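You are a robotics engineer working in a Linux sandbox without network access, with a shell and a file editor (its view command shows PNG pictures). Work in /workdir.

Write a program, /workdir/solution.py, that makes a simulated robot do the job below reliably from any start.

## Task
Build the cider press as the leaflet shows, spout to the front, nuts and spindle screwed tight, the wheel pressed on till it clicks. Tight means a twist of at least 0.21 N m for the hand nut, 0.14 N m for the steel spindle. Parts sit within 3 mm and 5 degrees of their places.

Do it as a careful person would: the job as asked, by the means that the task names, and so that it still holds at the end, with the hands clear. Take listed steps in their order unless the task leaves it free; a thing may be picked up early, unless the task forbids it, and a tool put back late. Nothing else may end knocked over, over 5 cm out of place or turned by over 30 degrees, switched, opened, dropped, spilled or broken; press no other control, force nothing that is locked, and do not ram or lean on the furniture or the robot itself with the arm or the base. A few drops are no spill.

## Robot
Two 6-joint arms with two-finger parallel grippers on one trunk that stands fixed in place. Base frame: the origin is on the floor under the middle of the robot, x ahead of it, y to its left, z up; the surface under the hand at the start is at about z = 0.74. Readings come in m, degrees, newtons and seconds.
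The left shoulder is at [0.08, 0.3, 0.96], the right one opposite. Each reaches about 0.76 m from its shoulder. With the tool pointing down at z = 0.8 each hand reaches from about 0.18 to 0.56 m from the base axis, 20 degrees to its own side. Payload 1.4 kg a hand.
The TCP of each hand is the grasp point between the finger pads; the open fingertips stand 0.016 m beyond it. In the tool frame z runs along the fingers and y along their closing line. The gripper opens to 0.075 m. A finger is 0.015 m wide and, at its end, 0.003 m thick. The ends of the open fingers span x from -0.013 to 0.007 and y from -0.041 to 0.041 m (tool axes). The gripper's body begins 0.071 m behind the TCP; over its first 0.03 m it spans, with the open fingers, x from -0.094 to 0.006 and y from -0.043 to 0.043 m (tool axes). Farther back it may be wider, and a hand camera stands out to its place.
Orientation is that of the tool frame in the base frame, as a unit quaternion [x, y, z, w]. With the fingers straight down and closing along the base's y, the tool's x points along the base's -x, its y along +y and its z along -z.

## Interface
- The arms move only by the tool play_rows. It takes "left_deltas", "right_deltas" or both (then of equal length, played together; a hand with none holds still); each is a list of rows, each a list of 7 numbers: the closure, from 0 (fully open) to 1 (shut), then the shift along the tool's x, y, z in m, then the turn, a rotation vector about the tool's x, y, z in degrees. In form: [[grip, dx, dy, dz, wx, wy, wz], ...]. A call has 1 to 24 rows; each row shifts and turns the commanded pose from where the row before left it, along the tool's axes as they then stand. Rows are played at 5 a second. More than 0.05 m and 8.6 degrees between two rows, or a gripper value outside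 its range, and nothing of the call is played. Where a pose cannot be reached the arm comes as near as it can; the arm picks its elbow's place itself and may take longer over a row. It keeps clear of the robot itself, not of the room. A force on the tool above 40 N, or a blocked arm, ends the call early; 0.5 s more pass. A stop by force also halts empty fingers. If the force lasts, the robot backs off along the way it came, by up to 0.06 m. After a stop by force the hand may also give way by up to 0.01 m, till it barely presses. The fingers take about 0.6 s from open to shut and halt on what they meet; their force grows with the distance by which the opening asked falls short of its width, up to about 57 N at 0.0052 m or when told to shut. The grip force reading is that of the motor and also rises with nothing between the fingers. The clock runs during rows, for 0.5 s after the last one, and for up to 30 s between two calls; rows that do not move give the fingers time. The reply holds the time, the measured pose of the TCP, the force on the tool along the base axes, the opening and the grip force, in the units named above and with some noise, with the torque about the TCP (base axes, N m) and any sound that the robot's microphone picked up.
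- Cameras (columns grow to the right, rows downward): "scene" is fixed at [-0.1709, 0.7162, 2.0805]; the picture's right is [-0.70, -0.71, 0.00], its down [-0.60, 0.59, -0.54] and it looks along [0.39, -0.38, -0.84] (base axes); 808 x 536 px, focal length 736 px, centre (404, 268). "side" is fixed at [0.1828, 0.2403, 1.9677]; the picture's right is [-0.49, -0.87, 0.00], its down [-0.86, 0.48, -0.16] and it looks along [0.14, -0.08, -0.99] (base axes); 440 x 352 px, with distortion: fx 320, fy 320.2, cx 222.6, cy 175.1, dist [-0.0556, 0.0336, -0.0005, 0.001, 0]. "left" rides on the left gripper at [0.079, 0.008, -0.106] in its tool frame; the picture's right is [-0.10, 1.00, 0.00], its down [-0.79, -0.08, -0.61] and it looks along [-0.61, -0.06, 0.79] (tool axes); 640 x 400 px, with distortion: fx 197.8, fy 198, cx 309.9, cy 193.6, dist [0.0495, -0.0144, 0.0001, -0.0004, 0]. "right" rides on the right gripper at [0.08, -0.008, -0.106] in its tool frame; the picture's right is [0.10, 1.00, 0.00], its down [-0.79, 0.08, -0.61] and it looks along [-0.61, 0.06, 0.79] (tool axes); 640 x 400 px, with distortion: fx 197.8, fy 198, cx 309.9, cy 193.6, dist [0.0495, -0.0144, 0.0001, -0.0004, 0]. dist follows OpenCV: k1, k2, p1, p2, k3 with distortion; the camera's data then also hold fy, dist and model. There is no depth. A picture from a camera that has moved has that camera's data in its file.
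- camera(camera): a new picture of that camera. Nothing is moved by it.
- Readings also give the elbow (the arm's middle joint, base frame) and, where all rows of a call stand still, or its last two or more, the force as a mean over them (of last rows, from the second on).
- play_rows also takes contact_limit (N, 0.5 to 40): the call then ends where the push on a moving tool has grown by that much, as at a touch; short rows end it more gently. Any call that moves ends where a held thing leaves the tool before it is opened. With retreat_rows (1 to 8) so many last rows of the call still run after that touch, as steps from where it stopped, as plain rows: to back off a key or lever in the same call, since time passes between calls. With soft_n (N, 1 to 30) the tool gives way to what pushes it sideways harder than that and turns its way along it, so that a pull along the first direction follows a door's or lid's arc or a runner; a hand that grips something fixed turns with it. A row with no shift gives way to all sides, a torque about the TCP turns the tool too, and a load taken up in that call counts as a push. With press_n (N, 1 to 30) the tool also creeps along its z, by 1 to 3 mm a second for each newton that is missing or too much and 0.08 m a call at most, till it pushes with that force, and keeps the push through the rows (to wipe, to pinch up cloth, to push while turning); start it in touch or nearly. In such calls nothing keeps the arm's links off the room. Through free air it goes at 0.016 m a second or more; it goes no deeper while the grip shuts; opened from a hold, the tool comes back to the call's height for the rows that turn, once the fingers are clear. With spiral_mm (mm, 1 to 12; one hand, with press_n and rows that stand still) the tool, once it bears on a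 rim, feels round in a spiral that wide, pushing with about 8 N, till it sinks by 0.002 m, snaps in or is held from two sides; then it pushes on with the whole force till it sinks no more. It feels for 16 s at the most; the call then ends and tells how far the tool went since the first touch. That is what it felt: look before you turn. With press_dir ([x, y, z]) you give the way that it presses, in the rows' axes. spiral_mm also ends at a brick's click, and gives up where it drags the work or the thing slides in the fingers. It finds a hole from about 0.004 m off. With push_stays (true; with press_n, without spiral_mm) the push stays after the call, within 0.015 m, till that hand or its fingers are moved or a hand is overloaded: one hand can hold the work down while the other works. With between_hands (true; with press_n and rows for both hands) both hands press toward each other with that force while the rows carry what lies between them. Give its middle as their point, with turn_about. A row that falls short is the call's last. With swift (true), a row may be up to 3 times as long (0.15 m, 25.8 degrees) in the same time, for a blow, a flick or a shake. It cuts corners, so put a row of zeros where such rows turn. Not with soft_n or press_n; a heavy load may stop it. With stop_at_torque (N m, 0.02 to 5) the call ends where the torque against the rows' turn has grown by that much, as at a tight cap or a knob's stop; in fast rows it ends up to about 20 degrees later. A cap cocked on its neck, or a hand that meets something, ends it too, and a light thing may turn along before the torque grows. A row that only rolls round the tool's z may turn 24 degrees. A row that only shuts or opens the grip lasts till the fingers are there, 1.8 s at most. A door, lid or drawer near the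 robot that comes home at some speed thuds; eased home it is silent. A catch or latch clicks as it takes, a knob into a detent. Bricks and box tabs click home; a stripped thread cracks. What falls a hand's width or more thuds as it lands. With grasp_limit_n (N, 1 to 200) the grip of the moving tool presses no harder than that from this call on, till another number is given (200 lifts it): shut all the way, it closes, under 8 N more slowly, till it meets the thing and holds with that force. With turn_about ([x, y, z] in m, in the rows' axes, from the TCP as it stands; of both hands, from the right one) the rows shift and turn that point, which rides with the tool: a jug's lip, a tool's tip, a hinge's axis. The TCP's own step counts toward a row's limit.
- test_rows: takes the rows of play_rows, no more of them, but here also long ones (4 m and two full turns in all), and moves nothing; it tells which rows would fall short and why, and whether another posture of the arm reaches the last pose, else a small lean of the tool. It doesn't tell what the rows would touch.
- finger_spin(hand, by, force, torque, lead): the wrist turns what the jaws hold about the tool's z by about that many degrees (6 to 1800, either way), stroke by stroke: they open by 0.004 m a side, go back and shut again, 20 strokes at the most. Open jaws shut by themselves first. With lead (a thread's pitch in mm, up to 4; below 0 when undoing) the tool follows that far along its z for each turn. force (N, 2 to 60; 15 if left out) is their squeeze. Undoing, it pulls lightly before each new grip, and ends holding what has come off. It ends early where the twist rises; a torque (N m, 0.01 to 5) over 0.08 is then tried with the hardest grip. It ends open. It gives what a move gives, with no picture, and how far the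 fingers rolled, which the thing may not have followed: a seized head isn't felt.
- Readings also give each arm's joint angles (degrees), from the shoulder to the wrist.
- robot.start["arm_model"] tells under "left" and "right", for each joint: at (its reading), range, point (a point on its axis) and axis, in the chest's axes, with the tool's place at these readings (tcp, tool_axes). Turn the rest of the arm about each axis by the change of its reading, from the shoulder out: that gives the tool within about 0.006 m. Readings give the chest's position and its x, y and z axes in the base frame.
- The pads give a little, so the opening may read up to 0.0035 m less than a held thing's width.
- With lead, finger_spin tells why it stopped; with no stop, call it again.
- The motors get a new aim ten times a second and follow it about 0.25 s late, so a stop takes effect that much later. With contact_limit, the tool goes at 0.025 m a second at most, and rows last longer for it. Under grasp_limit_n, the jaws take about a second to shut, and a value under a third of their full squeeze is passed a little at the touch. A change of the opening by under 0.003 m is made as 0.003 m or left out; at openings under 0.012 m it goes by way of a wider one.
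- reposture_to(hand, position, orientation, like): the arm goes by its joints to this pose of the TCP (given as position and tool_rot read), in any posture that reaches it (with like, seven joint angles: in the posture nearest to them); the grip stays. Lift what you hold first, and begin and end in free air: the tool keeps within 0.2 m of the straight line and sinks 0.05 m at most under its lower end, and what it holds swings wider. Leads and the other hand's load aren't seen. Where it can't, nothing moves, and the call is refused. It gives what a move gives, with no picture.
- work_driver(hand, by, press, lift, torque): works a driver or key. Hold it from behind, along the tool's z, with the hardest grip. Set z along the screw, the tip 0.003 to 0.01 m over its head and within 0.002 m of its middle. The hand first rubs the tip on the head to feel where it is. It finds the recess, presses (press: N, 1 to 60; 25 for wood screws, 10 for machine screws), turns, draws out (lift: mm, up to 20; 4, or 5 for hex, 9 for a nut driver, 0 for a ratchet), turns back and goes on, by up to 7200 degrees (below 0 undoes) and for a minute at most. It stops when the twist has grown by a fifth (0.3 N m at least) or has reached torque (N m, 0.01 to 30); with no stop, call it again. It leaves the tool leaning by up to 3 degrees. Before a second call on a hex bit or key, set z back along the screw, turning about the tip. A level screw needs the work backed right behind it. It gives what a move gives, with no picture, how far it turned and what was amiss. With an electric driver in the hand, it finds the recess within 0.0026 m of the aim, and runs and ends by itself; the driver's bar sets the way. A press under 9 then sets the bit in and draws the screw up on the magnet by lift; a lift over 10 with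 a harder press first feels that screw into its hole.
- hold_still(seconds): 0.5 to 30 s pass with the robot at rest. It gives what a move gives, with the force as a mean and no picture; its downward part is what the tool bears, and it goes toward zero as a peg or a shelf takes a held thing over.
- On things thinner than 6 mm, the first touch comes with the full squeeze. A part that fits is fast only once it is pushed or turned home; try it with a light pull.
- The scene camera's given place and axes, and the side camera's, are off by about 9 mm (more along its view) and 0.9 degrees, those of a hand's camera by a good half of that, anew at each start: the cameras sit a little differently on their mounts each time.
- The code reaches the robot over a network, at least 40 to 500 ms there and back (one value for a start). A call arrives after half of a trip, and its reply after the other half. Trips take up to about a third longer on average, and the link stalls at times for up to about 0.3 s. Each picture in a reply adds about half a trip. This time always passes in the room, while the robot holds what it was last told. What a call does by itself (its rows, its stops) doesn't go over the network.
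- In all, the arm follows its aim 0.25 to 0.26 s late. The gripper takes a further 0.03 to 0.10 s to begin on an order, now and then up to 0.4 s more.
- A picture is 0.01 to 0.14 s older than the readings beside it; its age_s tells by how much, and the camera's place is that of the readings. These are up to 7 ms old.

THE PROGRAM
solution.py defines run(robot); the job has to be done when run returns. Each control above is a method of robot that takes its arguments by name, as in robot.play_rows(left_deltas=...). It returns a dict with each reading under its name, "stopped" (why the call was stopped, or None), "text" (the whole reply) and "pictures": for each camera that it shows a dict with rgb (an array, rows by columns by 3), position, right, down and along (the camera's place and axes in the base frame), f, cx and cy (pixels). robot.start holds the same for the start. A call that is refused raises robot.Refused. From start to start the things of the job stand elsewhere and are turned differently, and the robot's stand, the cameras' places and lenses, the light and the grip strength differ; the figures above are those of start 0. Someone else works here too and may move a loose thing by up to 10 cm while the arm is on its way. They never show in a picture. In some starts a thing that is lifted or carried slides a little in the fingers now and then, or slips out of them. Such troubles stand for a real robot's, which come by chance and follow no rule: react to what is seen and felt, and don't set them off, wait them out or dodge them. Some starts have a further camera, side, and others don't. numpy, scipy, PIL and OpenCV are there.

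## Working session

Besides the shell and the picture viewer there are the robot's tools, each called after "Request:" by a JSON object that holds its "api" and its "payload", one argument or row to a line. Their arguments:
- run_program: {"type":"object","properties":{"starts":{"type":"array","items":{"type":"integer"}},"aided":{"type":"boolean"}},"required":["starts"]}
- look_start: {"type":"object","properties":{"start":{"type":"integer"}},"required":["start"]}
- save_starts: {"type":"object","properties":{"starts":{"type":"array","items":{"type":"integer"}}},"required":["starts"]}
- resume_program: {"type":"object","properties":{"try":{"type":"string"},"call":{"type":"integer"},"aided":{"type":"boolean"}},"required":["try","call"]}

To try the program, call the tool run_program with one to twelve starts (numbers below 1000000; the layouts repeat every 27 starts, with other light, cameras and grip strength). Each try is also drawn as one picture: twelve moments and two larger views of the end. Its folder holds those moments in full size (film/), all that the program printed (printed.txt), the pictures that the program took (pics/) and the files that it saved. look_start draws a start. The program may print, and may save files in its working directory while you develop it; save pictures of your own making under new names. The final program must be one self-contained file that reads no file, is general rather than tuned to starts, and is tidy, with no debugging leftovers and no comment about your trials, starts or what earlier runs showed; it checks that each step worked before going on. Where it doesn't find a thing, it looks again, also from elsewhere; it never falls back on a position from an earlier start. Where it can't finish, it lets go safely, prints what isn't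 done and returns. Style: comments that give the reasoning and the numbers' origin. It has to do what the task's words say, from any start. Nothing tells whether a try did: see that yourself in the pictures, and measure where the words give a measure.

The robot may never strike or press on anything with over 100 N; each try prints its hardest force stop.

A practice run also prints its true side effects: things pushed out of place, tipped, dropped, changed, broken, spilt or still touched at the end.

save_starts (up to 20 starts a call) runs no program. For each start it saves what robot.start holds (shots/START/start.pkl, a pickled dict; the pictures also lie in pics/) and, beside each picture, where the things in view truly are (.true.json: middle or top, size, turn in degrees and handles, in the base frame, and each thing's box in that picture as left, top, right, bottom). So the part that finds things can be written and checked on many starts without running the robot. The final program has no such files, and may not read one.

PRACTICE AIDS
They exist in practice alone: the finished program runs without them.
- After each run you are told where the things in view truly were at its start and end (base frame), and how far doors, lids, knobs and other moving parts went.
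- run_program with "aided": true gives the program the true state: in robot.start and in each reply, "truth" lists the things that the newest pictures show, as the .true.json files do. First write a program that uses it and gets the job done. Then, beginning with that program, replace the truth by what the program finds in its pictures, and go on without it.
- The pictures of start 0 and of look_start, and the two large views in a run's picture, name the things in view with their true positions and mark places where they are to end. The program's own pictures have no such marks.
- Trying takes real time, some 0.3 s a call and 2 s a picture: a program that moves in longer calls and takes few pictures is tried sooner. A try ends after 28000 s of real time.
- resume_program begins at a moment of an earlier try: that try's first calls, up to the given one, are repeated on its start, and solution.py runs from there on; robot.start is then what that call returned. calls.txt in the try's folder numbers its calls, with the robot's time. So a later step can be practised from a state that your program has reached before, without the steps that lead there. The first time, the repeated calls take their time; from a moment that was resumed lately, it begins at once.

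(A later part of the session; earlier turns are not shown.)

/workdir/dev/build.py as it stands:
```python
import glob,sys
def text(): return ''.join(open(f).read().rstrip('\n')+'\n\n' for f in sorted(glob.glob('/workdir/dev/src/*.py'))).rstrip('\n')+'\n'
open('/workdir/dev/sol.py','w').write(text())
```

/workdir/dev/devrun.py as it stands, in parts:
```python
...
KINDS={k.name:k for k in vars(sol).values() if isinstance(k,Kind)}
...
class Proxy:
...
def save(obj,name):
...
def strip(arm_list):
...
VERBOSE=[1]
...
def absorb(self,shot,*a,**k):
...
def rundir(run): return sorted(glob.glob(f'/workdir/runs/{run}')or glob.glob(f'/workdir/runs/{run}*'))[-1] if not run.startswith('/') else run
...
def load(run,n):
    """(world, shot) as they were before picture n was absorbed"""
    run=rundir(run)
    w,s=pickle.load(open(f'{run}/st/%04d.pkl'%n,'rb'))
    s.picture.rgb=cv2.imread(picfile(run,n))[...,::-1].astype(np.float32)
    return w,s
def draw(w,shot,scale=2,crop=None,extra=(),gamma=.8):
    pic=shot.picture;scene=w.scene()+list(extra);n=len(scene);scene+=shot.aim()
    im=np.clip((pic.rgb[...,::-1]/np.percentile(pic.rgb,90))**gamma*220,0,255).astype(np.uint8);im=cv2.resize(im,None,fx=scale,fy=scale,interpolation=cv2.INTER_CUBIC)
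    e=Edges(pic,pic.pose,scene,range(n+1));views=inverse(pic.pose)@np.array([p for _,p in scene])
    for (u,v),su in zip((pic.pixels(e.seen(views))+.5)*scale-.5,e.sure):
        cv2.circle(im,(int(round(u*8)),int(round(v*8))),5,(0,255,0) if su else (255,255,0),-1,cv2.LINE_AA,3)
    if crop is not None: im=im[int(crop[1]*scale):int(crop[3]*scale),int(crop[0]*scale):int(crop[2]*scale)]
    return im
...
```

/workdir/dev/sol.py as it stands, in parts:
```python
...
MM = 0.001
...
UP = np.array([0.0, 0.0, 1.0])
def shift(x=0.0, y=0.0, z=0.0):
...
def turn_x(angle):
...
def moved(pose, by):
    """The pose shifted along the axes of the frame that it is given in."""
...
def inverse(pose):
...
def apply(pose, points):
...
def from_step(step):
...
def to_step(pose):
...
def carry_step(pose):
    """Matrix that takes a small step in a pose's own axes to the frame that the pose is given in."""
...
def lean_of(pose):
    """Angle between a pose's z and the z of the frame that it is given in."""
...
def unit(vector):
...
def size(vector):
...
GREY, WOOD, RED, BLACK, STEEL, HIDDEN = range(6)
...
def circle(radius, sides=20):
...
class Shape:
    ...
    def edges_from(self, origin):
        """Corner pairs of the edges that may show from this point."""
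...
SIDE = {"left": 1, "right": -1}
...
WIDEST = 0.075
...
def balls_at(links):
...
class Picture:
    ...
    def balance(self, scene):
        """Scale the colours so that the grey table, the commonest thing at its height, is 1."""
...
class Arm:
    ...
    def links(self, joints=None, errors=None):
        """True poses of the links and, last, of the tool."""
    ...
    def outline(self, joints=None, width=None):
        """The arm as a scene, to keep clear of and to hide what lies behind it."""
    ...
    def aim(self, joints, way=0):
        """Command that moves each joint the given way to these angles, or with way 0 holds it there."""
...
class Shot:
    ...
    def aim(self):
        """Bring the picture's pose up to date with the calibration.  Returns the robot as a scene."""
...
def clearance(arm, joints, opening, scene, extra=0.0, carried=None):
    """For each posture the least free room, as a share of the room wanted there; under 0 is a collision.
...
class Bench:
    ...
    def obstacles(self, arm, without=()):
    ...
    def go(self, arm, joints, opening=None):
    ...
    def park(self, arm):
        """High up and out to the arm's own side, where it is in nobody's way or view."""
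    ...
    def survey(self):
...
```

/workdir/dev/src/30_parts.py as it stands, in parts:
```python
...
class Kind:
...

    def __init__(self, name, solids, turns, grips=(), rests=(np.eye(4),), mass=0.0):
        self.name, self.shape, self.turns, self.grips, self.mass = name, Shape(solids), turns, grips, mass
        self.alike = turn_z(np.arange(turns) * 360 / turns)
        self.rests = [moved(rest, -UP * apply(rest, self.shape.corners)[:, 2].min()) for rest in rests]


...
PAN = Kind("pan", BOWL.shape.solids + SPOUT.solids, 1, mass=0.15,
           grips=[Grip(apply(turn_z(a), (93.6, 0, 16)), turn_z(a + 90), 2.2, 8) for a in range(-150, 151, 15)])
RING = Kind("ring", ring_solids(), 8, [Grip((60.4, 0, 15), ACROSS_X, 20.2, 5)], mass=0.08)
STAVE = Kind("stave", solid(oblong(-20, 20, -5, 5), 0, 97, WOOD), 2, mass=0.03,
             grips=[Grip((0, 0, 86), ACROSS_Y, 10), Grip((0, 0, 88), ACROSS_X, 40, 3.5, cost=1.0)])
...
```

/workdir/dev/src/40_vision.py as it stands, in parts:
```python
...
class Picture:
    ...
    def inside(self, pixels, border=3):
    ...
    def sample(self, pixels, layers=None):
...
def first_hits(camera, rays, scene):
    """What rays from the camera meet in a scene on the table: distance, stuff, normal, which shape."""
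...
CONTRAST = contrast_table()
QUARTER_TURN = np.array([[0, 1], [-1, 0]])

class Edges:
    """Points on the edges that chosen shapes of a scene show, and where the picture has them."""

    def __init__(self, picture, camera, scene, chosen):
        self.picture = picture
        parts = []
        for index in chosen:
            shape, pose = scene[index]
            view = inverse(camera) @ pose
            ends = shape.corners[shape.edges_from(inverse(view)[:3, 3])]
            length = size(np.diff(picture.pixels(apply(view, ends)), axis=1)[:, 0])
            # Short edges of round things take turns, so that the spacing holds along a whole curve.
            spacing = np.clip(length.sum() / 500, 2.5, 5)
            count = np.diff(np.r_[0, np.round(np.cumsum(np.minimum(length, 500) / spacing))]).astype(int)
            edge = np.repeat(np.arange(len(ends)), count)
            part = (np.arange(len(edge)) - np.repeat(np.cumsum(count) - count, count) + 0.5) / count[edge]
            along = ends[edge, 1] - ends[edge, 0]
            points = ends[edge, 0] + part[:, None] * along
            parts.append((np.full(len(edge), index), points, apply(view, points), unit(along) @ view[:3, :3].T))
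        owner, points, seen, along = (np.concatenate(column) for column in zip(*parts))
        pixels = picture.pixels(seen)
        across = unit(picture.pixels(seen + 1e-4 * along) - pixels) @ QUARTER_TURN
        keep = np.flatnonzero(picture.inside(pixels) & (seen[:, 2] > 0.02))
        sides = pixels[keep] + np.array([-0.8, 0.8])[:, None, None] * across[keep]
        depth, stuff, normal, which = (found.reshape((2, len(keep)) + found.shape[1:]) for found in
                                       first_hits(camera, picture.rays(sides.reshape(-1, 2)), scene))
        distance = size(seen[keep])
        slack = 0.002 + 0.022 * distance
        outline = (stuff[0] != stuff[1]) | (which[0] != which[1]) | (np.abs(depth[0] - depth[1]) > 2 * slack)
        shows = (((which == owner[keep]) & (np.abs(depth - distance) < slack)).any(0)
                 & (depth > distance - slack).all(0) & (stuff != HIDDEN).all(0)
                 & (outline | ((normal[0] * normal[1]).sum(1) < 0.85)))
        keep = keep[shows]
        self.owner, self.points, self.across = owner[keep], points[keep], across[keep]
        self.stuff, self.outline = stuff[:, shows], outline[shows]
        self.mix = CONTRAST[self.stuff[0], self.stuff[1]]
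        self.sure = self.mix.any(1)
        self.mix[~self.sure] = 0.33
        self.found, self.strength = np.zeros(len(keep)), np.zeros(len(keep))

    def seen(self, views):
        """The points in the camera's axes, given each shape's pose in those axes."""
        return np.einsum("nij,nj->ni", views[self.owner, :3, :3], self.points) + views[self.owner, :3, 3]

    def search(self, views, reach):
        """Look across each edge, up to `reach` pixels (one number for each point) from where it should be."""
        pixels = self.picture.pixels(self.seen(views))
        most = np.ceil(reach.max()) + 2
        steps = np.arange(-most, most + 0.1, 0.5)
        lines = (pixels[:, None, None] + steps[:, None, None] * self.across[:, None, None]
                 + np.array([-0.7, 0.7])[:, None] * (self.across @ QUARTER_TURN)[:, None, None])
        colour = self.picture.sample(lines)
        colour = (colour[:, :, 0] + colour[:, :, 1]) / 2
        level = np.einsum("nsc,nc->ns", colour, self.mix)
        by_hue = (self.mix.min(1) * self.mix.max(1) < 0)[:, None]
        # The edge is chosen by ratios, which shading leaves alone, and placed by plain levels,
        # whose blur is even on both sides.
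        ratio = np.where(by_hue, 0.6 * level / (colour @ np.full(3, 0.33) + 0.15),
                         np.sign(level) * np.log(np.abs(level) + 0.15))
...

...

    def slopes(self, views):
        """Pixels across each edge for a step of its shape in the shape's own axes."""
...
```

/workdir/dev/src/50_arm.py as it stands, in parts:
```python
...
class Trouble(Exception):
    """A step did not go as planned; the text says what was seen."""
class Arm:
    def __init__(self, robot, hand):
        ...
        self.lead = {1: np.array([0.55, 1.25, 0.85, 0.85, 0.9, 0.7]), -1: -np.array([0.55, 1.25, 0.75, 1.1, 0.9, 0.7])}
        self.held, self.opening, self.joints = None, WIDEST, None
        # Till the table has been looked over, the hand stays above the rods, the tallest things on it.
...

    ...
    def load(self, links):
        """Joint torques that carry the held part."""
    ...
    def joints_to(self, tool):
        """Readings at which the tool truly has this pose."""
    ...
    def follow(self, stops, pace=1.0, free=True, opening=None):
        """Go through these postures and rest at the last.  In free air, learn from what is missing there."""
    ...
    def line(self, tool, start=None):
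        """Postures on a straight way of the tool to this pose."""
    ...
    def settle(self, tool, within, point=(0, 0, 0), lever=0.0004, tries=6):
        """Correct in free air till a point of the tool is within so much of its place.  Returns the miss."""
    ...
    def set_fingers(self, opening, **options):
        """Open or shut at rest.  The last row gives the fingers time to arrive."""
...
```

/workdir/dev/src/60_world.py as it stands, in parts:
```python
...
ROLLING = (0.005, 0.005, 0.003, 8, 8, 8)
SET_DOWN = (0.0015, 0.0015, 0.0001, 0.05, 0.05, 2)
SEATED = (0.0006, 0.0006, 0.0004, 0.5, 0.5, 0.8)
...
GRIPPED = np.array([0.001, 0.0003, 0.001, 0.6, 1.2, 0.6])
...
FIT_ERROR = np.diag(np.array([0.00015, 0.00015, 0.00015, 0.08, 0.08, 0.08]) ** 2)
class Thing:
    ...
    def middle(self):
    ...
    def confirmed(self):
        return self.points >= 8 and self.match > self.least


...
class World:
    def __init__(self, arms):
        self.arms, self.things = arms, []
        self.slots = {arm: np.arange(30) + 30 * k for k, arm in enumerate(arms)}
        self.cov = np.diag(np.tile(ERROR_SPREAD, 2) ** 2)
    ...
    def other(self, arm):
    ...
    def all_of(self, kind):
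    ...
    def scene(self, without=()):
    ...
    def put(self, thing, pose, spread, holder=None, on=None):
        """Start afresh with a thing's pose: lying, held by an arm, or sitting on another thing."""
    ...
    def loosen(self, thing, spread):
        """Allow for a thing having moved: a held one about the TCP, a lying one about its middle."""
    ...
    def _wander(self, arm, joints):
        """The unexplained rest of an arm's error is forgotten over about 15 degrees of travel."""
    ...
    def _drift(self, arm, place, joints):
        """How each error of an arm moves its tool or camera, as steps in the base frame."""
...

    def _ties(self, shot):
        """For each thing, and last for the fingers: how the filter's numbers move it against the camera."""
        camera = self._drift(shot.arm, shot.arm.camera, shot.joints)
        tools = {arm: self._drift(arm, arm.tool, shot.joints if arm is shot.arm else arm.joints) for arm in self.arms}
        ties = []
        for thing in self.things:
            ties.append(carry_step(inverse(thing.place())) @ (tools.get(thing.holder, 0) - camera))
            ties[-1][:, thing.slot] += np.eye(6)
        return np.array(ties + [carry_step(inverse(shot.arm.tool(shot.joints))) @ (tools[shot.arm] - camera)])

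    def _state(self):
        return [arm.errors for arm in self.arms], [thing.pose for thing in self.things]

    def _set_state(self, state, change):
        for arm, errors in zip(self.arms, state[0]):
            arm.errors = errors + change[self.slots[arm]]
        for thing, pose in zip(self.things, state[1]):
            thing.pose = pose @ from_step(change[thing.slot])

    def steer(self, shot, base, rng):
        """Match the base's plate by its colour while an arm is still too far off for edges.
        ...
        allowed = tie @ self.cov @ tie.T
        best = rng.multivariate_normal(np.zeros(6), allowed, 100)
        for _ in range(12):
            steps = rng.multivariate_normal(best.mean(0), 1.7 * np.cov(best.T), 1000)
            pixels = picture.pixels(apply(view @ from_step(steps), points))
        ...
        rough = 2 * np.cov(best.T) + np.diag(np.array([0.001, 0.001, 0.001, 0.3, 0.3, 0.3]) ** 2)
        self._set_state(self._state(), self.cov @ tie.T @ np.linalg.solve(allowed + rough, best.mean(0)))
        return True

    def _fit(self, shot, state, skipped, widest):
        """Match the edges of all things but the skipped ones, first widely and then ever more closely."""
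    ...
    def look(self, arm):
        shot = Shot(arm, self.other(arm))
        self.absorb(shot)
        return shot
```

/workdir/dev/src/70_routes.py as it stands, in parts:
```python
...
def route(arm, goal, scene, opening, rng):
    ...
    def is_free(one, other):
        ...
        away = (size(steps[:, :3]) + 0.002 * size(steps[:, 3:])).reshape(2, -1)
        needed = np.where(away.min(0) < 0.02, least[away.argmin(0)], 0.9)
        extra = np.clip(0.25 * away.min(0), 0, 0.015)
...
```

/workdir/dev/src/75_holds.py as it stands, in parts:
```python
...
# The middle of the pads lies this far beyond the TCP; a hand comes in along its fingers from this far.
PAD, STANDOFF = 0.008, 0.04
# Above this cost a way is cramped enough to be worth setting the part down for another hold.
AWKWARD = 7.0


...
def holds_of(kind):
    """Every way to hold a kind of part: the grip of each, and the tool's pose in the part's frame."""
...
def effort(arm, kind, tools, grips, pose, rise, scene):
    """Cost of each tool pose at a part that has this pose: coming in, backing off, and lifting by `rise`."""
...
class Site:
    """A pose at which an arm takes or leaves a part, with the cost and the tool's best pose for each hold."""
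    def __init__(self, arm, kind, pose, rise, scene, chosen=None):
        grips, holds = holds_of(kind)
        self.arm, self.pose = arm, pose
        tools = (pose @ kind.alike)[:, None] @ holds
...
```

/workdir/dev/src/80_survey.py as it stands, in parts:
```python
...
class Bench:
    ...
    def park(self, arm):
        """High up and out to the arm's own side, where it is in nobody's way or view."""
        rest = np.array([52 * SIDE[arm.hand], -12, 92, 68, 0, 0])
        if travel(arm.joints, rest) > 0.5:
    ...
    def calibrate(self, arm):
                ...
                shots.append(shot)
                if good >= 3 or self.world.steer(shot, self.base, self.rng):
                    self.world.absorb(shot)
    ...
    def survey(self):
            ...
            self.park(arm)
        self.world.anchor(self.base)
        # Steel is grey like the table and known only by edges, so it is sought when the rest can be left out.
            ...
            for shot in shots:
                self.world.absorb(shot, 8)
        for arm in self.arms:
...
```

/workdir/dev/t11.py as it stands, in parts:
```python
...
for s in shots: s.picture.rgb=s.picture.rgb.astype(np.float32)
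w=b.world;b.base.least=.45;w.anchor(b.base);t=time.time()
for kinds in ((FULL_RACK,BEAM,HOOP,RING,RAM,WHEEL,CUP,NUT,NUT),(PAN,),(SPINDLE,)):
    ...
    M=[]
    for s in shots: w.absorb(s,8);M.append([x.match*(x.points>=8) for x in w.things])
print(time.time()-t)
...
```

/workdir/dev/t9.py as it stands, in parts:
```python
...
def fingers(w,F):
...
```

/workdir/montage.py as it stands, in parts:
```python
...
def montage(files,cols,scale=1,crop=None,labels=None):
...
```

```bash
cd /workdir/dev; cat > src/85_handling.py <<'E'
# --------------------------------------------------------------------------------------
# Taking parts, passing them on, and setting them into their seats.
# --------------------------------------------------------------------------------------


class Seat:
    """A part's place on another thing, and the height over that place at which the two first meet."""

    def __init__(self, on, pose, entry):
        self.on, self.relative, self.entry = on, pose, entry * MM

    def pose(self, height=0.0):
        return moved(self.on.pose @ self.relative, height * UP)


class Handler(Bench):
    def look(self, arm):
        return self.world.look(arm)

    def take(self, thing, site, hold):
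        """Grip a thing in the given way, lift it, and see how it sits between the fingers."""
        arm, giver, kind = site.arm, thing.holder, thing.kind
        grips, holds = holds_of(kind)
        grip, turn = grips[hold], kind.alike[site.turn[hold]]

        def tool(back):
            return thing.place() @ turn @ holds[hold] @ shift(z=-back)

        if giver is None:
            self.park(self.world.other(arm))
        self.go(arm, arm.joints_to(tool(STANDOFF)), grip.opening)
        if giver is None:
            self.world.loosen(thing, NUDGED)
        self.look(arm)
        if not thing.confirmed():
            raise Trouble(f"the {kind.name} is not where it was")
        for back in (0.02, 0):
            arm.follow(arm.line(tool(back)), 0.5)
            arm.settle(tool(back), 0.0012)
            self.look(arm)
        arm.settle(tool(0), 0.0008)
        arm.set_fingers(0)
        if not -0.004 < arm.width - grip.width < 0.003:
            raise Trouble(f"the fingers closed to {arm.width / MM:.0f} mm on the {kind.name}")
        # The pads bring the gripped faces square to the closing line and to its middle.
        faces = inverse(arm.tool()) @ thing.place() @ turn @ grip.pose
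        square = from_step(np.r_[0, 0, 0, np.degrees(np.cross(faces[:3, 1], [0, np.sign(faces[1, 1]), 0]))])
        faces = moved(square @ moved(faces, -faces[:3, 3]), faces[:3, 3] * [1, 0, 1])
        self.world.put(thing, faces @ inverse(turn @ grip.pose), GRIPPED, holder=arm)
        arm.grip = grip
        if giver is None:
            arm.follow(arm.line(moved(arm.tool(), site.rise * UP)), 0.3, free=False)
        else:
            self.back_off(giver)
        self.look(arm)

    def back_off(self, arm):
        arm.set_fingers(arm.grip.opening)
        arm.follow(arm.line(arm.tool() @ shift(z=-STANDOFF)), 0.5)

    def hover(self, thing, seat, height, within):
        """Bring a held thing to this height over its seat, till a picture shows it there."""
        arm = thing.holder
        for attempt in range(5):
            self.look(arm)
            tool, foot = seat.pose(height) @ inverse(thing.pose), thing.pose[:3, 3]
            miss = to_step(inverse(seat.pose(height)) @ thing.place())
            if size(miss[:2]) < within and abs(miss[2]) < 0.001 and size(miss[3:]) < 1.2:
                return
            arm.settle(tool, 0.7 * within, foot)

    def carry_to(self, thing, seat):
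        """Carry a held thing to above its seat, in the best of the turns in which it fits there."""
        arm, kind = thing.holder, thing.kind
        tools = seat.pose() @ kind.alike @ inverse(thing.pose)
        cost = effort(arm, kind, tools, np.repeat(arm.grip, len(tools)), seat.pose(), seat.entry + ABOVE, self.obstacles(arm))
        if not np.isfinite(cost.min()):
            raise Trouble(f"the {kind.name} cannot be brought to its place as it is held")
        seat.relative = seat.relative @ kind.alike[cost.argmin()]
        self.park(self.world.other(arm))
        self.go(arm, arm.joints_to(moved(tools[cost.argmin()], (seat.entry + ABOVE) * UP)))
        self.world.loosen(thing, GRIPPED)

    def lower(self, thing, seat, height):
        arm = thing.holder
        arm.follow(arm.line(seat.pose(height) @ inverse(thing.pose)), 0.12, free=False)
        return to_step(inverse(seat.pose()) @ thing.place())

    def let_go(self, thing, seat):
        arm = thing.holder
        self.world.put(thing, seat.pose(), SEATED, on=seat.on)
        self.back_off(arm)
        self.look(arm)

    def fetch(self, thing, seat):
        kind = thing.kind
        takes = [Site(arm, kind, thing.pose, kind.rise, self.world.scene([thing])) for arm in self.arms]
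        gives = [Site(arm, kind, seat.pose(), seat.entry + ABOVE, self.world.scene([thing])) for arm in self.arms]
        costs = np.array([take.cost + give.cost for take, give in zip(takes, gives)])
        k, hold = np.unravel_index(costs.argmin(), costs.shape)
        if not np.isfinite(costs.min()):
            raise Trouble("no direct way")
        self.take(thing, takes[k], hold)
E
python - <<'E'
p='src/75_holds.py';s=open(p).read()
s=s.replace("self.arm, self.pose = arm, pose","self.arm, self.pose, self.rise = arm, pose, rise")
s=s.replace("PAD, STANDOFF = 0.008, 0.04\n","PAD, STANDOFF = 0.008, 0.04\n# A part is carried to this far above where it meets its seat.\nABOVE = 0.012\n")
open(p,'w').write(s)
p='src/60_world.py';s=open(p).read()
s=s.replace("SET_DOWN = ","NUDGED = (0.002, 0.002, 0, 0, 0, 1.5)\nSET_DOWN = ")
open(p,'w').write(s)
p='src/30_parts.py';s=open(p).read()
s=s.replace("rests=(np.eye(4),), mass=0.0):","rests=(np.eye(4),), mass=0.0, rise=25):").replace("        self.alike = ","        self.rise = rise * MM\n        self.alike = ")
s=s.replace("2, mass=0.03,","2, mass=0.03, rise=32,")
open(p,'w').write(s)
p='src/50_arm.py';s=open(p).read()
s=s.replace("self.held, self.opening, self.joints = None, WIDEST, None","self.held, self.grip, self.opening, self.joints = None, None, WIDEST, None")
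open(p,'w').write(s)
E
python build.py; cat >> devrun.py <<'E'
# ---- snapshots for resume_program, and traces
GRIPS={id(g):(k.name,i) for k in KINDS.values() for i,g in enumerate(k.grips)}
def grip_named(k,i): return KINDS[k].grips[min(i,len(KINDS[k].grips)-1)]
copyreg.pickle(Grip,lambda g:(grip_named,GRIPS[id(g)]))
def snap(b,name):
    rb=b.arms[0].robot;strip(b.arms);os.makedirs('snap',exist_ok=True);save(b,'snap/%s.pkl'%name);print('== snap',name,'call',rb.n,'t',rb.t)
def restore(rb,run,name):
    b=pickle.load(open(rundir(run)+'/snap/%s.pkl'%name,'rb'));rb.n=b.arms[0].robot
    for a in b.arms: a.robot=rb
    return b
def mm(step): return '[%s | %s]'%(' '.join('%.1f'%v for v in step[:3]*1e3),' '.join('%.1f'%v for v in step[3:]))
def force(arm):
    r=arm.reply;return np.array(r.get(arm.hand+'_mean force',r[arm.hand+'_force']))
def rel(thing,seat): return to_step(inverse(shift(*seat.pose()[:3,3]))@thing.place()@inverse(moved(seat.pose(),-seat.pose()[:3,3])))
def tell(tag,thing,seat,arm=None):
    arm=arm or thing.holder;print('   ',tag,arm.robot.n,mm(rel(thing,seat)),'F',force(arm).round(1),'w%.1f'%(arm.width*1e3),arm.reply.get('sound',''),arm.reply['stopped'] or '')
def truth(b,name):
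    rb=b.arms[0].robot;return [(np.round(np.array(t['centre'])*1e3).astype(int).tolist(),t.get('yaw')) for t in (rb.last or {}).get('truth',[]) if name in t['name']]
E
cat > /workdir/solution.py <<'E'
import sys; sys.path.insert(0,'/workdir/dev')
from devrun import *
def S(x,y,z): return shift(x*MM,y*MM,z*MM)
def place(b,th,seat,name):
    b.fetch(th,seat);arm=th.holder
    print('held',arm.hand,'w',arm.width,mm(to_step(th.pose)),'tilt %.0f'%lean_of(arm.tool()@turn_x(180)),'F',force(arm),mm(rel(th,Seat(b.base,np.eye(4),0))))
    b.carry_to(th,seat);tell('carried',th,seat)
    b.hover(th,seat,seat.entry+.003,.0005);tell('hover',th,seat);snap(b,name+'_hover')
    for h in (seat.entry-.002,0,-.003,-.006):
        b.lower(th,seat,h);tell('low %.0f'%(h*1e3),th,seat)
    b.look(arm);tell('look',th,seat);b.let_go(th,seat);tell('gone',th,seat,arm);print(truth(b,name[:4]));snap(b,name)
def run(robot):
    t=time.time();rb=Proxy(robot);b=Handler(rb);VERBOSE[0]=0
    try:
        b.survey();snap(b,'survey');VERBOSE[0]=1;w=b.world
        pan,ring=w.all_of(PAN)[0],w.all_of(RING)[0]
        place(b,pan,Seat(b.base,S(0,0,19.8),7),'pan')
        place(b,ring,Seat(pan,S(0,0,2.8),5),'ring')
    except Exception: traceback.print_exc(file=sys.stdout)
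    print('time',time.time()-t,'wait',rb.wait,'robot',rb.t)
E
```

```text
(no output)
```

Request:
{"api": "run_program", "payload": {
  "starts": [0],
  "aided": true
}}

```text
start 0: the program ran to its end; ended at 45 s after 24 calls; force stops 0; side effects: none; picture: runs/012_start0/film.png
truly, at the start (base frame, m): juice pan middle [0.39, 0.422, 0.752], turned -180.0 degrees; slotted ring middle [0.616, 0.355, 0.75], turned 120.0 degrees; oak stave middle [0.299, -0.105, 0.798], turned -90.0 degrees; oak stave middle [0.299, -0.159, 0.798], turned -90.0 degrees; oak stave middle [0.299, -0.213, 0.798], turned -90.0 degrees; oak stave middle [0.299, -0.267, 0.798], turned -90.0 degrees; oak stave middle [0.349, -0.105, 0.798], turned -90.0 degrees; oak stave middle [0.349, -0.159, 0.798], turned -90.0 degrees; oak stave middle [0.349, -0.213, 0.798], turned -90.0 degrees; oak stave middle [0.349, -0.267, 0.798], turned -90.0 degrees; top hoop middle [0.537, -0.157, 0.749], turned 26.0 degrees; wooden ram middle [0.461, -0.354, 0.798], turned 89.0 degrees; cross beam middle [0.311, 0.08, 0.751], turned -94.0 degrees; hand nut middle [0.329, 0.549, 0.749], turned -113.0 degrees; hand nut middle [0.392, 0.281, 0.749], turned -89.0 degrees; steel spindle middle [0.298, -0.366, 0.751], turned -77.0 degrees
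truly, at the end (base frame, m): juice pan middle [0.39, 0.422, 0.752], turned -180.0 degrees; slotted ring middle [0.616, 0.355, 0.75], turned 120.0 degrees; oak stave middle [0.299, -0.105, 0.798], turned -90.0 degrees; oak stave middle [0.299, -0.159, 0.798], turned -90.0 degrees; oak stave middle [0.299, -0.213, 0.798], turned -90.0 degrees; oak stave middle [0.299, -0.267, 0.798], turned -90.0 degrees; oak stave middle [0.349, -0.105, 0.798], turned -90.0 degrees; oak stave middle [0.349, -0.159, 0.798], turned -90.0 degrees; oak stave middle [0.349, -0.213, 0.798], turned -90.0 degrees; oak stave middle [0.349, -0.267, 0.798], turned -90.0 degrees; top hoop middle [0.537, -0.157, 0.749], turned 26.0 degrees; wooden ram middle [0.461, -0.354, 0.798], turned 89.0 degrees; cross beam middle [0.311, 0.08, 0.751], turned -94.0 degrees; hand nut middle [0.329, 0.549, 0.749], turned -113.0 degrees; hand nut middle [0.392, 0.281, 0.749], turned -89.0 degrees; steel spindle middle [0.298, -0.366, 0.751], turned -77.0 degrees
Traceback (most recent call last):
  File "solution.py", line 15, in run
    b.survey();snap(b,'survey');VERBOSE[0]=1;w=b.world
    ~~~~~~~~^^
  File "/workdir/dev/sol.py", line 1426, in survey
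    self.park(arm)
    ~~~~~~~~~^^^^^
  File "/workdir/dev/sol.py", line 1370, in park
    self.go(arm, rest)
    ~~~~~~~^^^^^^^^^^^
  File "/workdir/dev/sol.py", line 1362, in go
    stops = route(arm, joints, self.obstacles(arm), max(opening, arm.width) if arm.held is None else arm.width,
  File "/workdir/dev/sol.py", line 1260, in route
    raise Trouble(f"no free way was found for the {arm.hand} arm")
sol.Trouble: no free way was found for the left arm
time 36.85226321220398 wait 35.48404002189636 robot 44.6
```

```bash
cd /workdir/dev; cat > t10.py <<'E'
from devrun import *
w,s=load('012_start0',24);w.absorb(s);arm=w.arms[0];rest=np.array([52,-12,92,68,0,0.]);scene=w.scene()+w.other(arm).outline()
print(arm.joints,arm.tool()[:3,3],arm.tool(rest)[:3,3],clearance(arm,np.array([arm.joints,rest]),.075,scene),arm.floor)
j=np.linspace(arm.joints,rest,12);print(clearance(arm,j,.075,scene,.015),arm.tool(j)[:,2,3])
E
python t10.py
```

```text
  #24 l cam 1.4mm 0.30° (0.0s) bas90/203
[ 23.13  -6.71 101.71  70.11  -7.61  33.89] [0.29 0.44 1.02] [0.24 0.52 1.09] [2.5  0.13] 0.9430000000000001
[1.95 1.54 1.18 0.88 0.62 0.42 0.26 0.15 0.08 0.05 0.05 0.08] [1.02 1.03 1.03 1.04 1.04 1.05 1.05 1.06 1.07 1.07 1.08 1.09]
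```

```bash
cd /workdir/dev; cat >> t10.py <<'E'
for r in ([52,-12,92,68,0,0],[52,-12,88,55,0,0],[52,-8,85,55,0,0],[55,-12,85,45,0,0]):
    r=np.array(r,float);L=arm.links(r);P=balls_at(L);print(r,clearance(arm,r[None],.075,scene,.015),L[-1][:3,3],P[BALLS[:,0]==6].min(0))
E
python t10.py | tail -4
```

```text
[ 52. -12.  92.  68.   0.   0.] [0.08] [0.24 0.52 1.09] [0.15 0.42 1.14]
[ 52. -12.  88.  55.   0.   0.] [2.04] [0.28 0.56 1.14] [0.18 0.45 1.15]
[52. -8. 85. 55.  0.  0.] [2.5] [0.29 0.58 1.14] [0.19 0.47 1.15]
[ 55. -12.  85.  45.   0.   0.] [2.4] [0.28 0.6  1.19] [0.19 0.49 1.17]
```

```bash
cd /workdir/dev; python - <<'E'
p='src/80_survey.py';s=open(p).read()
s=s.replace("[52 * SIDE[arm.hand], -12, 92, 68, 0, 0]","[52 * SIDE[arm.hand], -8, 85, 55, 0, 0]")
open(p,'w').write(s)
p='src/70_routes.py';s=open(p).read()
s=s.replace("needed = np.where(away.min(0) < 0.02, least[away.argmin(0)], 0.9)","needed = np.minimum(least[:, None] + 15 * np.maximum(away - 0.02, 0), 0.9).min(0)")
open(p,'w').write(s)
E
sed -i 's/-12,92,68/-8,85,55/' ideal.py; python build.py
```

```text
(no output)
```

Request:
{"api": "run_program", "payload": {
  "starts": [0],
  "aided": true
}}

```text
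start 0: the program ran to its end; ended at 105 s after 48 calls; force stops 0; side effects: none; picture: runs/013_start0/film.png
truly, at the start (base frame, m): juice pan middle [0.39, 0.422, 0.752], turned -180.0 degrees; slotted ring middle [0.616, 0.355, 0.75], turned 120.0 degrees; oak stave middle [0.299, -0.105, 0.798], turned -90.0 degrees; oak stave middle [0.299, -0.159, 0.798], turned -90.0 degrees; oak stave middle [0.299, -0.213, 0.798], turned -90.0 degrees; oak stave middle [0.299, -0.267, 0.798], turned -90.0 degrees; oak stave middle [0.349, -0.105, 0.798], turned -90.0 degrees; oak stave middle [0.349, -0.159, 0.798], turned -90.0 degrees; oak stave middle [0.349, -0.213, 0.798], turned -90.0 degrees; oak stave middle [0.349, -0.267, 0.798], turned -90.0 degrees; top hoop middle [0.537, -0.157, 0.749], turned 26.0 degrees; wooden ram middle [0.461, -0.354, 0.798], turned 89.0 degrees; cross beam middle [0.311, 0.08, 0.751], turned -94.0 degrees; hand nut middle [0.329, 0.549, 0.749], turned -113.0 degrees; hand nut middle [0.392, 0.281, 0.749], turned -89.0 degrees; steel spindle middle [0.298, -0.366, 0.751], turned -77.0 degrees
truly, at the end (base frame, m): juice pan middle [0.39, 0.422, 0.752], turned -180.0 degrees; slotted ring middle [0.616, 0.355, 0.75], turned 120.0 degrees; oak stave middle [0.299, -0.105, 0.798], turned -90.0 degrees; oak stave middle [0.299, -0.159, 0.798], turned -90.0 degrees; oak stave middle [0.299, -0.213, 0.798], turned -90.0 degrees; oak stave middle [0.299, -0.267, 0.798], turned -90.0 degrees; oak stave middle [0.349, -0.105, 0.798], turned -90.0 degrees; oak stave middle [0.349, -0.159, 0.798], turned -90.0 degrees; oak stave middle [0.349, -0.213, 0.798], turned -90.0 degrees; oak stave middle [0.349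, -0.267, 0.798], turned -90.0 degrees; top hoop middle [0.537, -0.157, 0.749], turned 26.0 degrees; wooden ram middle [0.461, -0.354, 0.798], turned 89.0 degrees; cross beam middle [0.311, 0.08, 0.751], turned -94.0 degrees; hand nut middle [0.329, 0.549, 0.749], turned -113.0 degrees; hand nut middle [0.392, 0.281, 0.749], turned -89.0 degrees; steel spindle middle [0.298, -0.366, 0.751], turned -77.0 degrees
== snap survey call 46 t 89.2
  #48 l cam 1.8mm 0.55° (0.1s) bas90/146 pan27/246
Traceback (most recent call last):
  File "solution.py", line 17, in run
    place(b,pan,Seat(b.base,S(0,0,19.8),7),'pan')
    ~~~~~^^^^^^^^^^^^^^^^^^^^^^^^^^^^^^^^^^^^^^^^
  File "solution.py", line 5, in place
    b.fetch(th,seat);arm=th.holder
    ~~~~~~~^^^^^^^^^
  File "/workdir/dev/sol.py", line 1541, in fetch
    self.take(thing, takes[k], hold)
    ~~~~~~~~~^^^^^^^^^^^^^^^^^^^^^^^
  File "/workdir/dev/sol.py", line 1474, in take
    raise Trouble(f"the {kind.name} is not where it was")
sol.Trouble: the pan is not where it was
time 86.00232529640198 wait 72.16207957267761 robot 104.6
```

```bash
cd /workdir/dev; cat > t10.py <<'E'
from devrun import *
from montage import montage
w,s=load('013_start0',48);s.picture.balance(s.aim());a=draw(w,s,1.3,(0,0,640,300));w.absorb(s);cv2.imwrite('../tmp/a.png',montage([a,draw(w,s,1.3,(0,0,640,300))],2))
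E
python t10.py
```

```text
  #48 l cam 1.8mm 0.55° (0.2s) bas90/146 pan27/245
```

View /workdir/tmp/a.png

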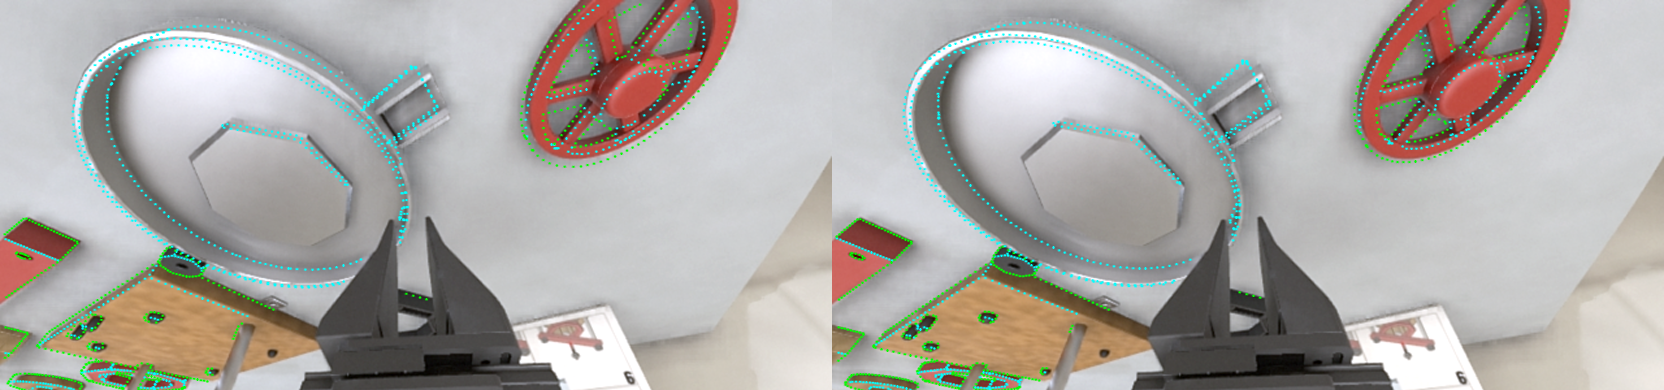

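```bash
cd /workdir/dev; python - <<'E'
p='src/40_vision.py';s=open(p).read()
a=s.index("class Edges:")
s=s[:a]+'''class Edges:
    """Points on the edges that one shape of a scene shows, and the steps of colour found across them."""

    def __init__(self, picture, scene, index):
        self.picture = picture
        shape, pose = scene[index]
        view = inverse(picture.pose) @ pose
        ends = shape.corners[shape.edges_from(inverse(view)[:3, 3])]
        length = size(np.diff(picture.pixels(apply(view, ends)), axis=1)[:, 0])
        # Short edges of round things take turns, so that the spacing holds along a whole curve.
        spacing = np.clip(length.sum() / 500, 2, 5)
        count = np.diff(np.r_[0, np.round(np.cumsum(np.minimum(length, 500) / spacing))]).astype(int)
        edge = np.repeat(np.arange(len(ends)), count)
        part = (np.arange(len(edge)) - np.repeat(np.cumsum(count) - count, count) + 0.5) / count[edge]
        along = ends[edge, 1] - ends[edge, 0]
        points = ends[edge, 0] + part[:, None] * along
        seen = apply(view, points)
        pixels = picture.pixels(seen)
        across = unit(picture.pixels(apply(view, points + 1e-4 * unit(along))) - pixels) @ QUARTER_TURN
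        keep = np.flatnonzero(picture.inside(pixels) & (seen[:, 2] > 0.02))
        # Rays just beside an edge tell whether it is hidden, and what lies on its two sides.
        rays = picture.rays(pixels[keep] + np.array([-0.8, 0.8])[:, None, None] * across[keep])
        depth, stuff, normal, which = (found.reshape((2, len(keep)) + found.shape[1:]) for found in
                                       first_hits(picture.pose, rays.reshape(-1, 3), scene))
        distance = size(seen[keep])
        slack = 0.002 + 0.022 * distance
        apart = np.diff(rays * depth[..., None], axis=0)[0] @ picture.pose[:3, :3].T
        outline = (stuff[0] != stuff[1]) | (which[0] != which[1]) | (np.abs((apart * normal).sum(-1)).max(0) > 0.004)
        shows = (((which == index) & (np.abs(depth - distance) < slack)).any(0)
                 & (depth > distance - slack).all(0) & (stuff != HIDDEN).all(0)
                 & (outline | ((normal[0] * normal[1]).sum(1) < 0.85)))
        keep = keep[shows]
        self.pixels, self.across, self.stuff = pixels[keep], across[keep], stuff[:, shows]
        self.mix = CONTRAST[self.stuff[0], self.stuff[1]]
        self.sure = self.mix.any(1)
        self.mix[~self.sure] = 0.33
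        # A pose is judged by the outline, and by its sure part alone if there is enough of that.
        self.telling = outline[shows] & (self.sure | (self.sure.sum() < 0.4 * outline[shows].sum()))
        grade = np.stack([((picture.pixels(seen[keep] + 1e-5 * view[:3, k]) - self.pixels) * self.across).sum(1)
                          for k in range(3)], 1) / 1e-5
        # Pixels across each edge for a step of the shape in its own axes.
        self.slopes = np.c_[grade, np.radians(np.cross(points[keep], grade))]

    def search(self, reach):
        """For each half pixel across each edge: how clear a step of colour peaks there, and exactly where."""
        steps = np.arange(-2 * reach - 4, 2 * reach + 5) / 2
        lines = (self.pixels[:, None, None] + steps[:, None, None] * self.across[:, None, None]
                 + np.array([-0.7, 0.7])[:, None] * (self.across @ QUARTER_TURN)[:, None, None])
        colour = self.picture.sample(lines).mean(2)
        level = np.einsum("nsc,nc->ns", colour, self.mix)
        by_hue = (self.mix.min(1) * self.mix.max(1) < 0)[:, None]
        # A step is told by ratios, which shading leaves alone, and placed by plain levels, whose blur is
        # even on both sides.
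        ratio = np.where(by_hue, 0.6 * level / (colour.mean(2) + 0.15), np.sign(level) * np.log(np.abs(level) + 0.15))
        rise, sharp = (ratio[:, 4:] - ratio[:, :-4])[:, 1:-1], level[:, 2:] - level[:, :-2]
        score = np.where(self.sure[:, None], rise, np.abs(rise))
        peak = (score[:, 1:-1] >= score[:, :-2]) & (score[:, 1:-1] >= score[:, 2:])
        clear = peak * np.maximum(score[:, 1:-1], 0) ** 2 / (score[:, 1:-1] ** 2 + 0.09 ** 2)
        windows = np.lib.stride_tricks.sliding_window_view(sharp[:, 1:-1], 5, 1)
        mass = np.maximum(windows * np.sign(rise[:, 1:-1, None]), 1e-6) ** 3
        # Blur and gamma make the darker or more coloured stuff look 0.3 pixels smaller than it is.
        bias = 0.3 * self.sure * np.sign(self.stuff[0] - self.stuff[1])
        return clear, steps[4:-4] + mass @ (np.arange(-2, 3) / 2) / mass.sum(2) + bias[:, None]


def rough_step(edges, clear, allowed, rng):
    """The step that lays most edges on steps of colour at once; nearest steps alone mislead at thin walls."""
    root = np.linalg.cholesky(allowed)
    worth, rows = np.where(edges.sure, 1, 0.5), np.arange(len(clear))
    best = rng.normal(size=(40, 6))
    for blur in (4, 3, 2.5, 2, 1.6):
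        field = cv2.GaussianBlur(clear, (25, 1), blur) * blur * 2.5
        field = np.pad(np.minimum(field, cv2.dilate(clear, np.ones((1, 9)))), ((0, 0), (1, 1)))
        tries = np.vstack([np.zeros(6), best, rng.multivariate_normal(best.mean(0), 1.6 * np.cov(best.T), 300)])
        columns = np.clip(np.rint(2 * tries @ (edges.slopes @ root).T + field.shape[1] // 2), 0, field.shape[1] - 1)
        score = field[rows, columns.astype(int)] @ worth / worth.sum() - 0.005 * (tries ** 2).sum(1)
        best = tries[np.argsort(-score)[:25]]
    return root @ best[:5].mean(0)


class Match:
    """A shape of a scene matched to a picture, by a step in its own axes with the covariance `allowed`.

    `firm` and `pull` are the normal equations of that step; `share` is the part of its `points`
    outline points that the picture bears out.
    """

    def __init__(self, picture, scene, index, allowed, rng):
        self.points, self.share, self.step = 0, 0.0, np.zeros(6)
        shape, pose = scene[index]
        for first in (True, False):
            start = self.step
            edges = Edges(picture, scene[:index] + [(shape, pose @ from_step(start))] + scene[index + 1:], index)
            if edges.telling.sum() < 8:
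                self.points = 0
                return
            doubt = np.sqrt(((edges.slopes @ allowed) * edges.slopes).sum(1).max()) if first else 0
            clear, places = edges.search(int(np.clip(2.5 * doubt, 4, 30)))
            if first:
                self.step = rough_step(edges, clear, allowed, rng)
            rows = np.arange(len(clear))
            for blur in (1.3, 1.0, 0.8, 0.7):
                misses = places - (edges.slopes @ (self.step - start))[:, None]
                nearest = (clear * np.exp(-0.5 * (misses / blur) ** 2)).argmax(1)
                misses, strength = misses[rows, nearest], clear[rows, nearest]
                weighted = edges.slopes.T * strength * np.where(edges.sure, 2.0, 0.6) / (1 + (misses / blur) ** 2) ** 2
                self.firm = weighted @ edges.slopes
                self.pull = weighted @ misses + self.firm @ self.step
                self.step = allowed @ np.linalg.solve(np.eye(6) + self.firm @ allowed, self.pull)
            self.points = edges.telling.sum()
            self.share = ((strength > 0.22) & (np.abs(misses) < 1.1))[edges.telling].mean()
            if np.abs(edges.slopes @ self.step).max() < 2:
                return
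'''
open(p,'w').write(s)
p='src/60_world.py';s=open(p).read()
a=s.index("    def _ties(self");b=s.index("    def steer(self")
s=s[:a]+'''    def _ties(self, shot):
        """For each thing, and last for the fingers: how the filter's numbers move it against the camera."""
        camera = self._drift(shot.arm, shot.arm.camera, shot.joints)
        tools = {arm: self._drift(arm, arm.tool, shot.joints if arm is shot.arm else arm.joints) for arm in self.arms}
        ties = []
        for thing in self.things:
            ties.append(carry_step(inverse(thing.place())) @ (tools.get(thing.holder, 0) - camera))
            ties[-1][:, thing.slot] += np.eye(6)
        return ties + [carry_step(inverse(shot.arm.tool(shot.joints))) @ (tools[shot.arm] - camera)]

    def _change(self, change):
        for arm in self.arms:
            arm.errors = arm.errors + change[self.slots[arm]]
        for thing in self.things:
            thing.pose = thing.pose @ from_step(change[thing.slot])

'''+s[b:]
s=s.replace("self._set_state(self._state(), self.cov @","self._change(self.cov @").replace("def steer(self, shot, base, rng)","def steer(self, shot, base)").replace("best = rng.mult","best = self.rng.mult").replace("steps = rng.mult","steps = self.rng.mult")
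s=s.replace("        self.arms, self.things = arms, []\n","        self.arms, self.things, self.rng = arms, [], np.random.default_rng(0)\n")
a=s.index("    def _fit(self");b=s.index("    def look(self")
s=s[:a]+'''    def absorb(self, shot):
        """Correct arms and things by a picture, the plainest first.  What it does not bear out is left as it is."""
        self._wander(shot.arm, shot.joints)
        if self.other(shot.arm).held is not None:
            self._wander(self.other(shot.arm), self.other(shot.arm).joints)
        shot.picture.balance(self.scene() + shot.aim())
        ties = self._ties(shot)
        sizes = [thing.kind.shape.radius / size(thing.middle() - shot.picture.pose[:3, 3]) for thing in self.things]
        for index in [len(sizes)] + sorted(range(len(sizes)), key=lambda k: -sizes[k] * self.things[k].least ** 6):
            tie, thing = ties[index], self.things[index] if index < len(sizes) else None
            allowed, scene = tie @ self.cov @ tie.T, self.scene() + shot.aim()
            if thing is not None and sizes[index] < 0.05:
                thing.points = 0
                continue
            match = Match(shot.picture, scene, index, 1.5 * allowed + 4 * FIT_ERROR, self.rng)
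            if thing is not None:
                thing.points, thing.match = match.points, match.share
            if match.share > 0.6 if thing is None else thing.confirmed():
                eased = np.linalg.inv(np.eye(6) + match.firm @ FIT_ERROR * (9 if thing is None else 1))
                gain = self.cov @ tie.T @ np.linalg.inv(np.eye(6) + eased @ match.firm @ allowed) @ eased
                self._change(gain @ match.pull)
                self.cov -= gain @ match.firm @ tie @ self.cov
                self.cov = (self.cov + self.cov.T) / 2
        shot.aim()

'''+s[b:]
s=s.replace("self.points >= 8 and","self.points > 0 and")
open(p,'w').write(s)
p='src/80_survey.py';s=open(p).read()
s=s.replace("absorb(shot, 8)","absorb(shot)").replace("self.base, self.rng)","self.base)")
open(p,'w').write(s)
p='devrun.py';s=open(p).read()
a=s.index("    e=Edges(pic");b=s.index("    if crop is not None")
s=s[:a]+'''    for k in range(n+1):
        e=Edges(pic,scene,k)
        for (u,v),su in zip((e.pixels+.5)*scale-.5,e.sure):
            cv2.circle(im,(int(round(u*8)),int(round(v*8))),5,(0,255,0) if su else (255,255,0),-1,cv2.LINE_AA,3)
'''+s[b:]
s=s.replace("    s.picture.rgb=cv2.imread(picfile","    w.rng=getattr(w,'rng',np.random.default_rng(0))\n    s.picture.rgb=cv2.imread(picfile")
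open(p,'w').write(s)
E
python build.py; python t10.py; sed -i 's/w.absorb(s,8)/w.absorb(s)/; s/w=b.world;/w=b.world;w.rng=b.rng;/' t11.py; cp ../tmp/a.png ../tmp/b.png;  python t11.py 011_start0 | tail -22
```

```text
  #48 l cam 3.2mm 0.58° (0.3s) bas88/149
spindle 0.50 [ 312.12 -365.59  751.74] -74 second 0.42 [ 310.48 -405.9 ] 15.6
17.942784786224365
base     [507.5 102.1 841.6]     0  0.0 87 90 89 91 95 92 92 86 84 86 89 88 91 89 90 88 84 95  . 86
rack     [ 337.9 -184.9  754.1]    90  0.1 86 99  .  .  . 99 98  . 98  .  . 99 99 99  . 99 99  .  . 99
stave    [ 363.2 -266.3  796.1]    90  0.5  .  .  .  .  .  .  .  .  .  .  .  .  . 61  . 99 94 99  . 99
stave    [ 313.1 -266.2  796.2]    90  0.3  .  .  .  .  .  .  .  .  .  .  .  .  . 93  . 93 99  .  . 67
stave    [ 362.8 -211.9  796.1]    91  0.3  .  .  .  .  .  .  .  .  .  .  .  .  . 62  . 99 99  .  . 99
stave    [ 312.8 -212.3  796. ]    90  0.4  .  .  .  .  .  .  .  .  .  .  .  .  . 72  . 95 72  .  . 79
stave    [ 362.4 -157.8  796.5]    90  0.6 88  .  .  .  .  . 22  . 87  .  .  .  . 45  . 99 99  .  . 99
stave    [ 312.6 -158.3  795.7]    90  0.3  . 82  .  .  .  .  .  .  .  .  .  .  . 56  . 86 68  .  . 97
stave    [ 362.3 -103.9  796.3]    90  0.4  .  .  .  .  . 84 93  . 78  .  . 60 99 77  . 99 99  .  . 84
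stave    [ 312.3 -104.2  795.9]    90  0.2  . 83  .  .  .  . 75  .  .  .  . 67 86 81  . 90 89  .  . 97
beam     [323.5  81.6 750.4]    87  0.1  . 79 99 96 95 94 60  . 83  .  . 94 96 95 84 93 99  .  . 80
hoop     [ 550.8 -154.7  747.4]    26  0.1 97 99 99 99 99 98 98 98 99  . 95  .  . 99  . 97 97 99 86 99
ring     [627.3 357.8 749.4]    30  0.1 99 99 99 99  .  . 98 99 99 98 96 97 96 99 95 99 99  .  . 99
ram      [ 475.6 -352.8  797.1]    -1  0.1 83 76  .  .  .  . 99  . 86  . 67  .  . 99  . 74 99 82 79 82
wheel    [445.7 616.8 751.4]    12  0.1  .  . 91 99  .  . 97  . 98 97 96  . 93  . 98 93  .  .  .  .
cup      [ 374.8 -384.1  764.1]    -1  0.0  .  .  .  .  .  .  .  .  .  .  .  .  . 98  . 99 99 99 99 99
nut      [339.5 551.5 748.5]     2  0.0  .  .  .  .  .  .  .  .  . 99  .  .  .  .  .  .  .  .  .  .
nut      [403.8 282.2 748.5]    23  0.0  .  .  .  .  . 99  .  .  .  .  .  .  .  .  .  .  .  .  .  .
pan      [401.2 423.  751. ]   -91  0.0 54  . 65 81  .  . 87 40 91 88 76 91 92  . 85 79  .  .  . 85
spindle  [ 312.5 -362.9  749.6]   -76 80.7  .  .  .  .  .  .  .  .  .  .  .  .  . 80  . 75 66  .  . 85
```

View /workdir/tmp/b.png

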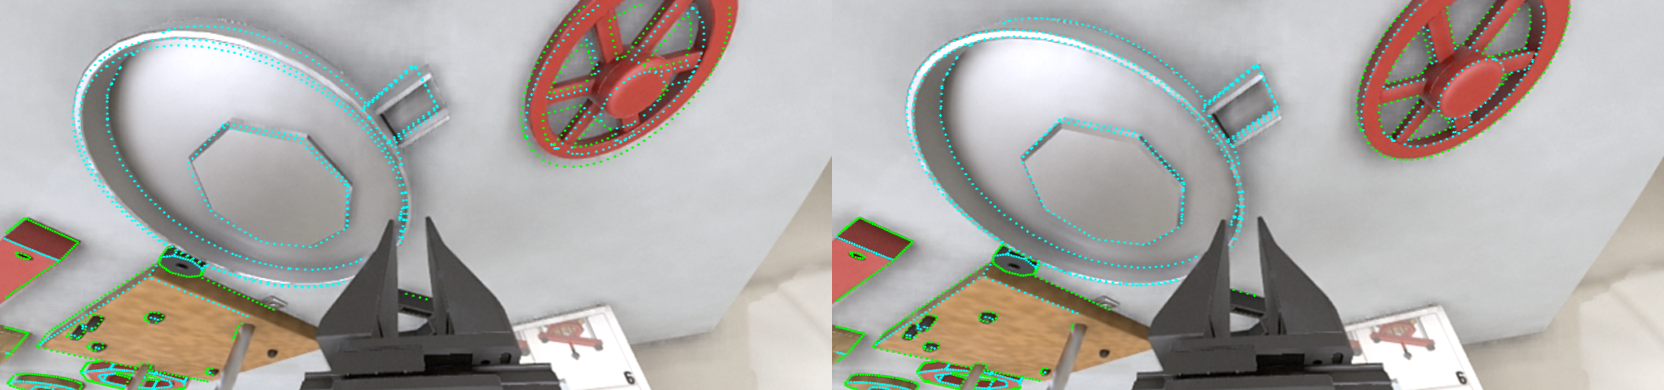

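```bash
cd /workdir; python - <<'E'
s=open('solution.py').read()
s=s.replace("b=Handler(rb);VERBOSE[0]=0","b=restore(rb,'013_start0','survey');b.world.rng=b.rng").replace("b.survey();snap(b,'survey');","")
open('solution.py','w').write(s)
E
```

```text
(no output)
```

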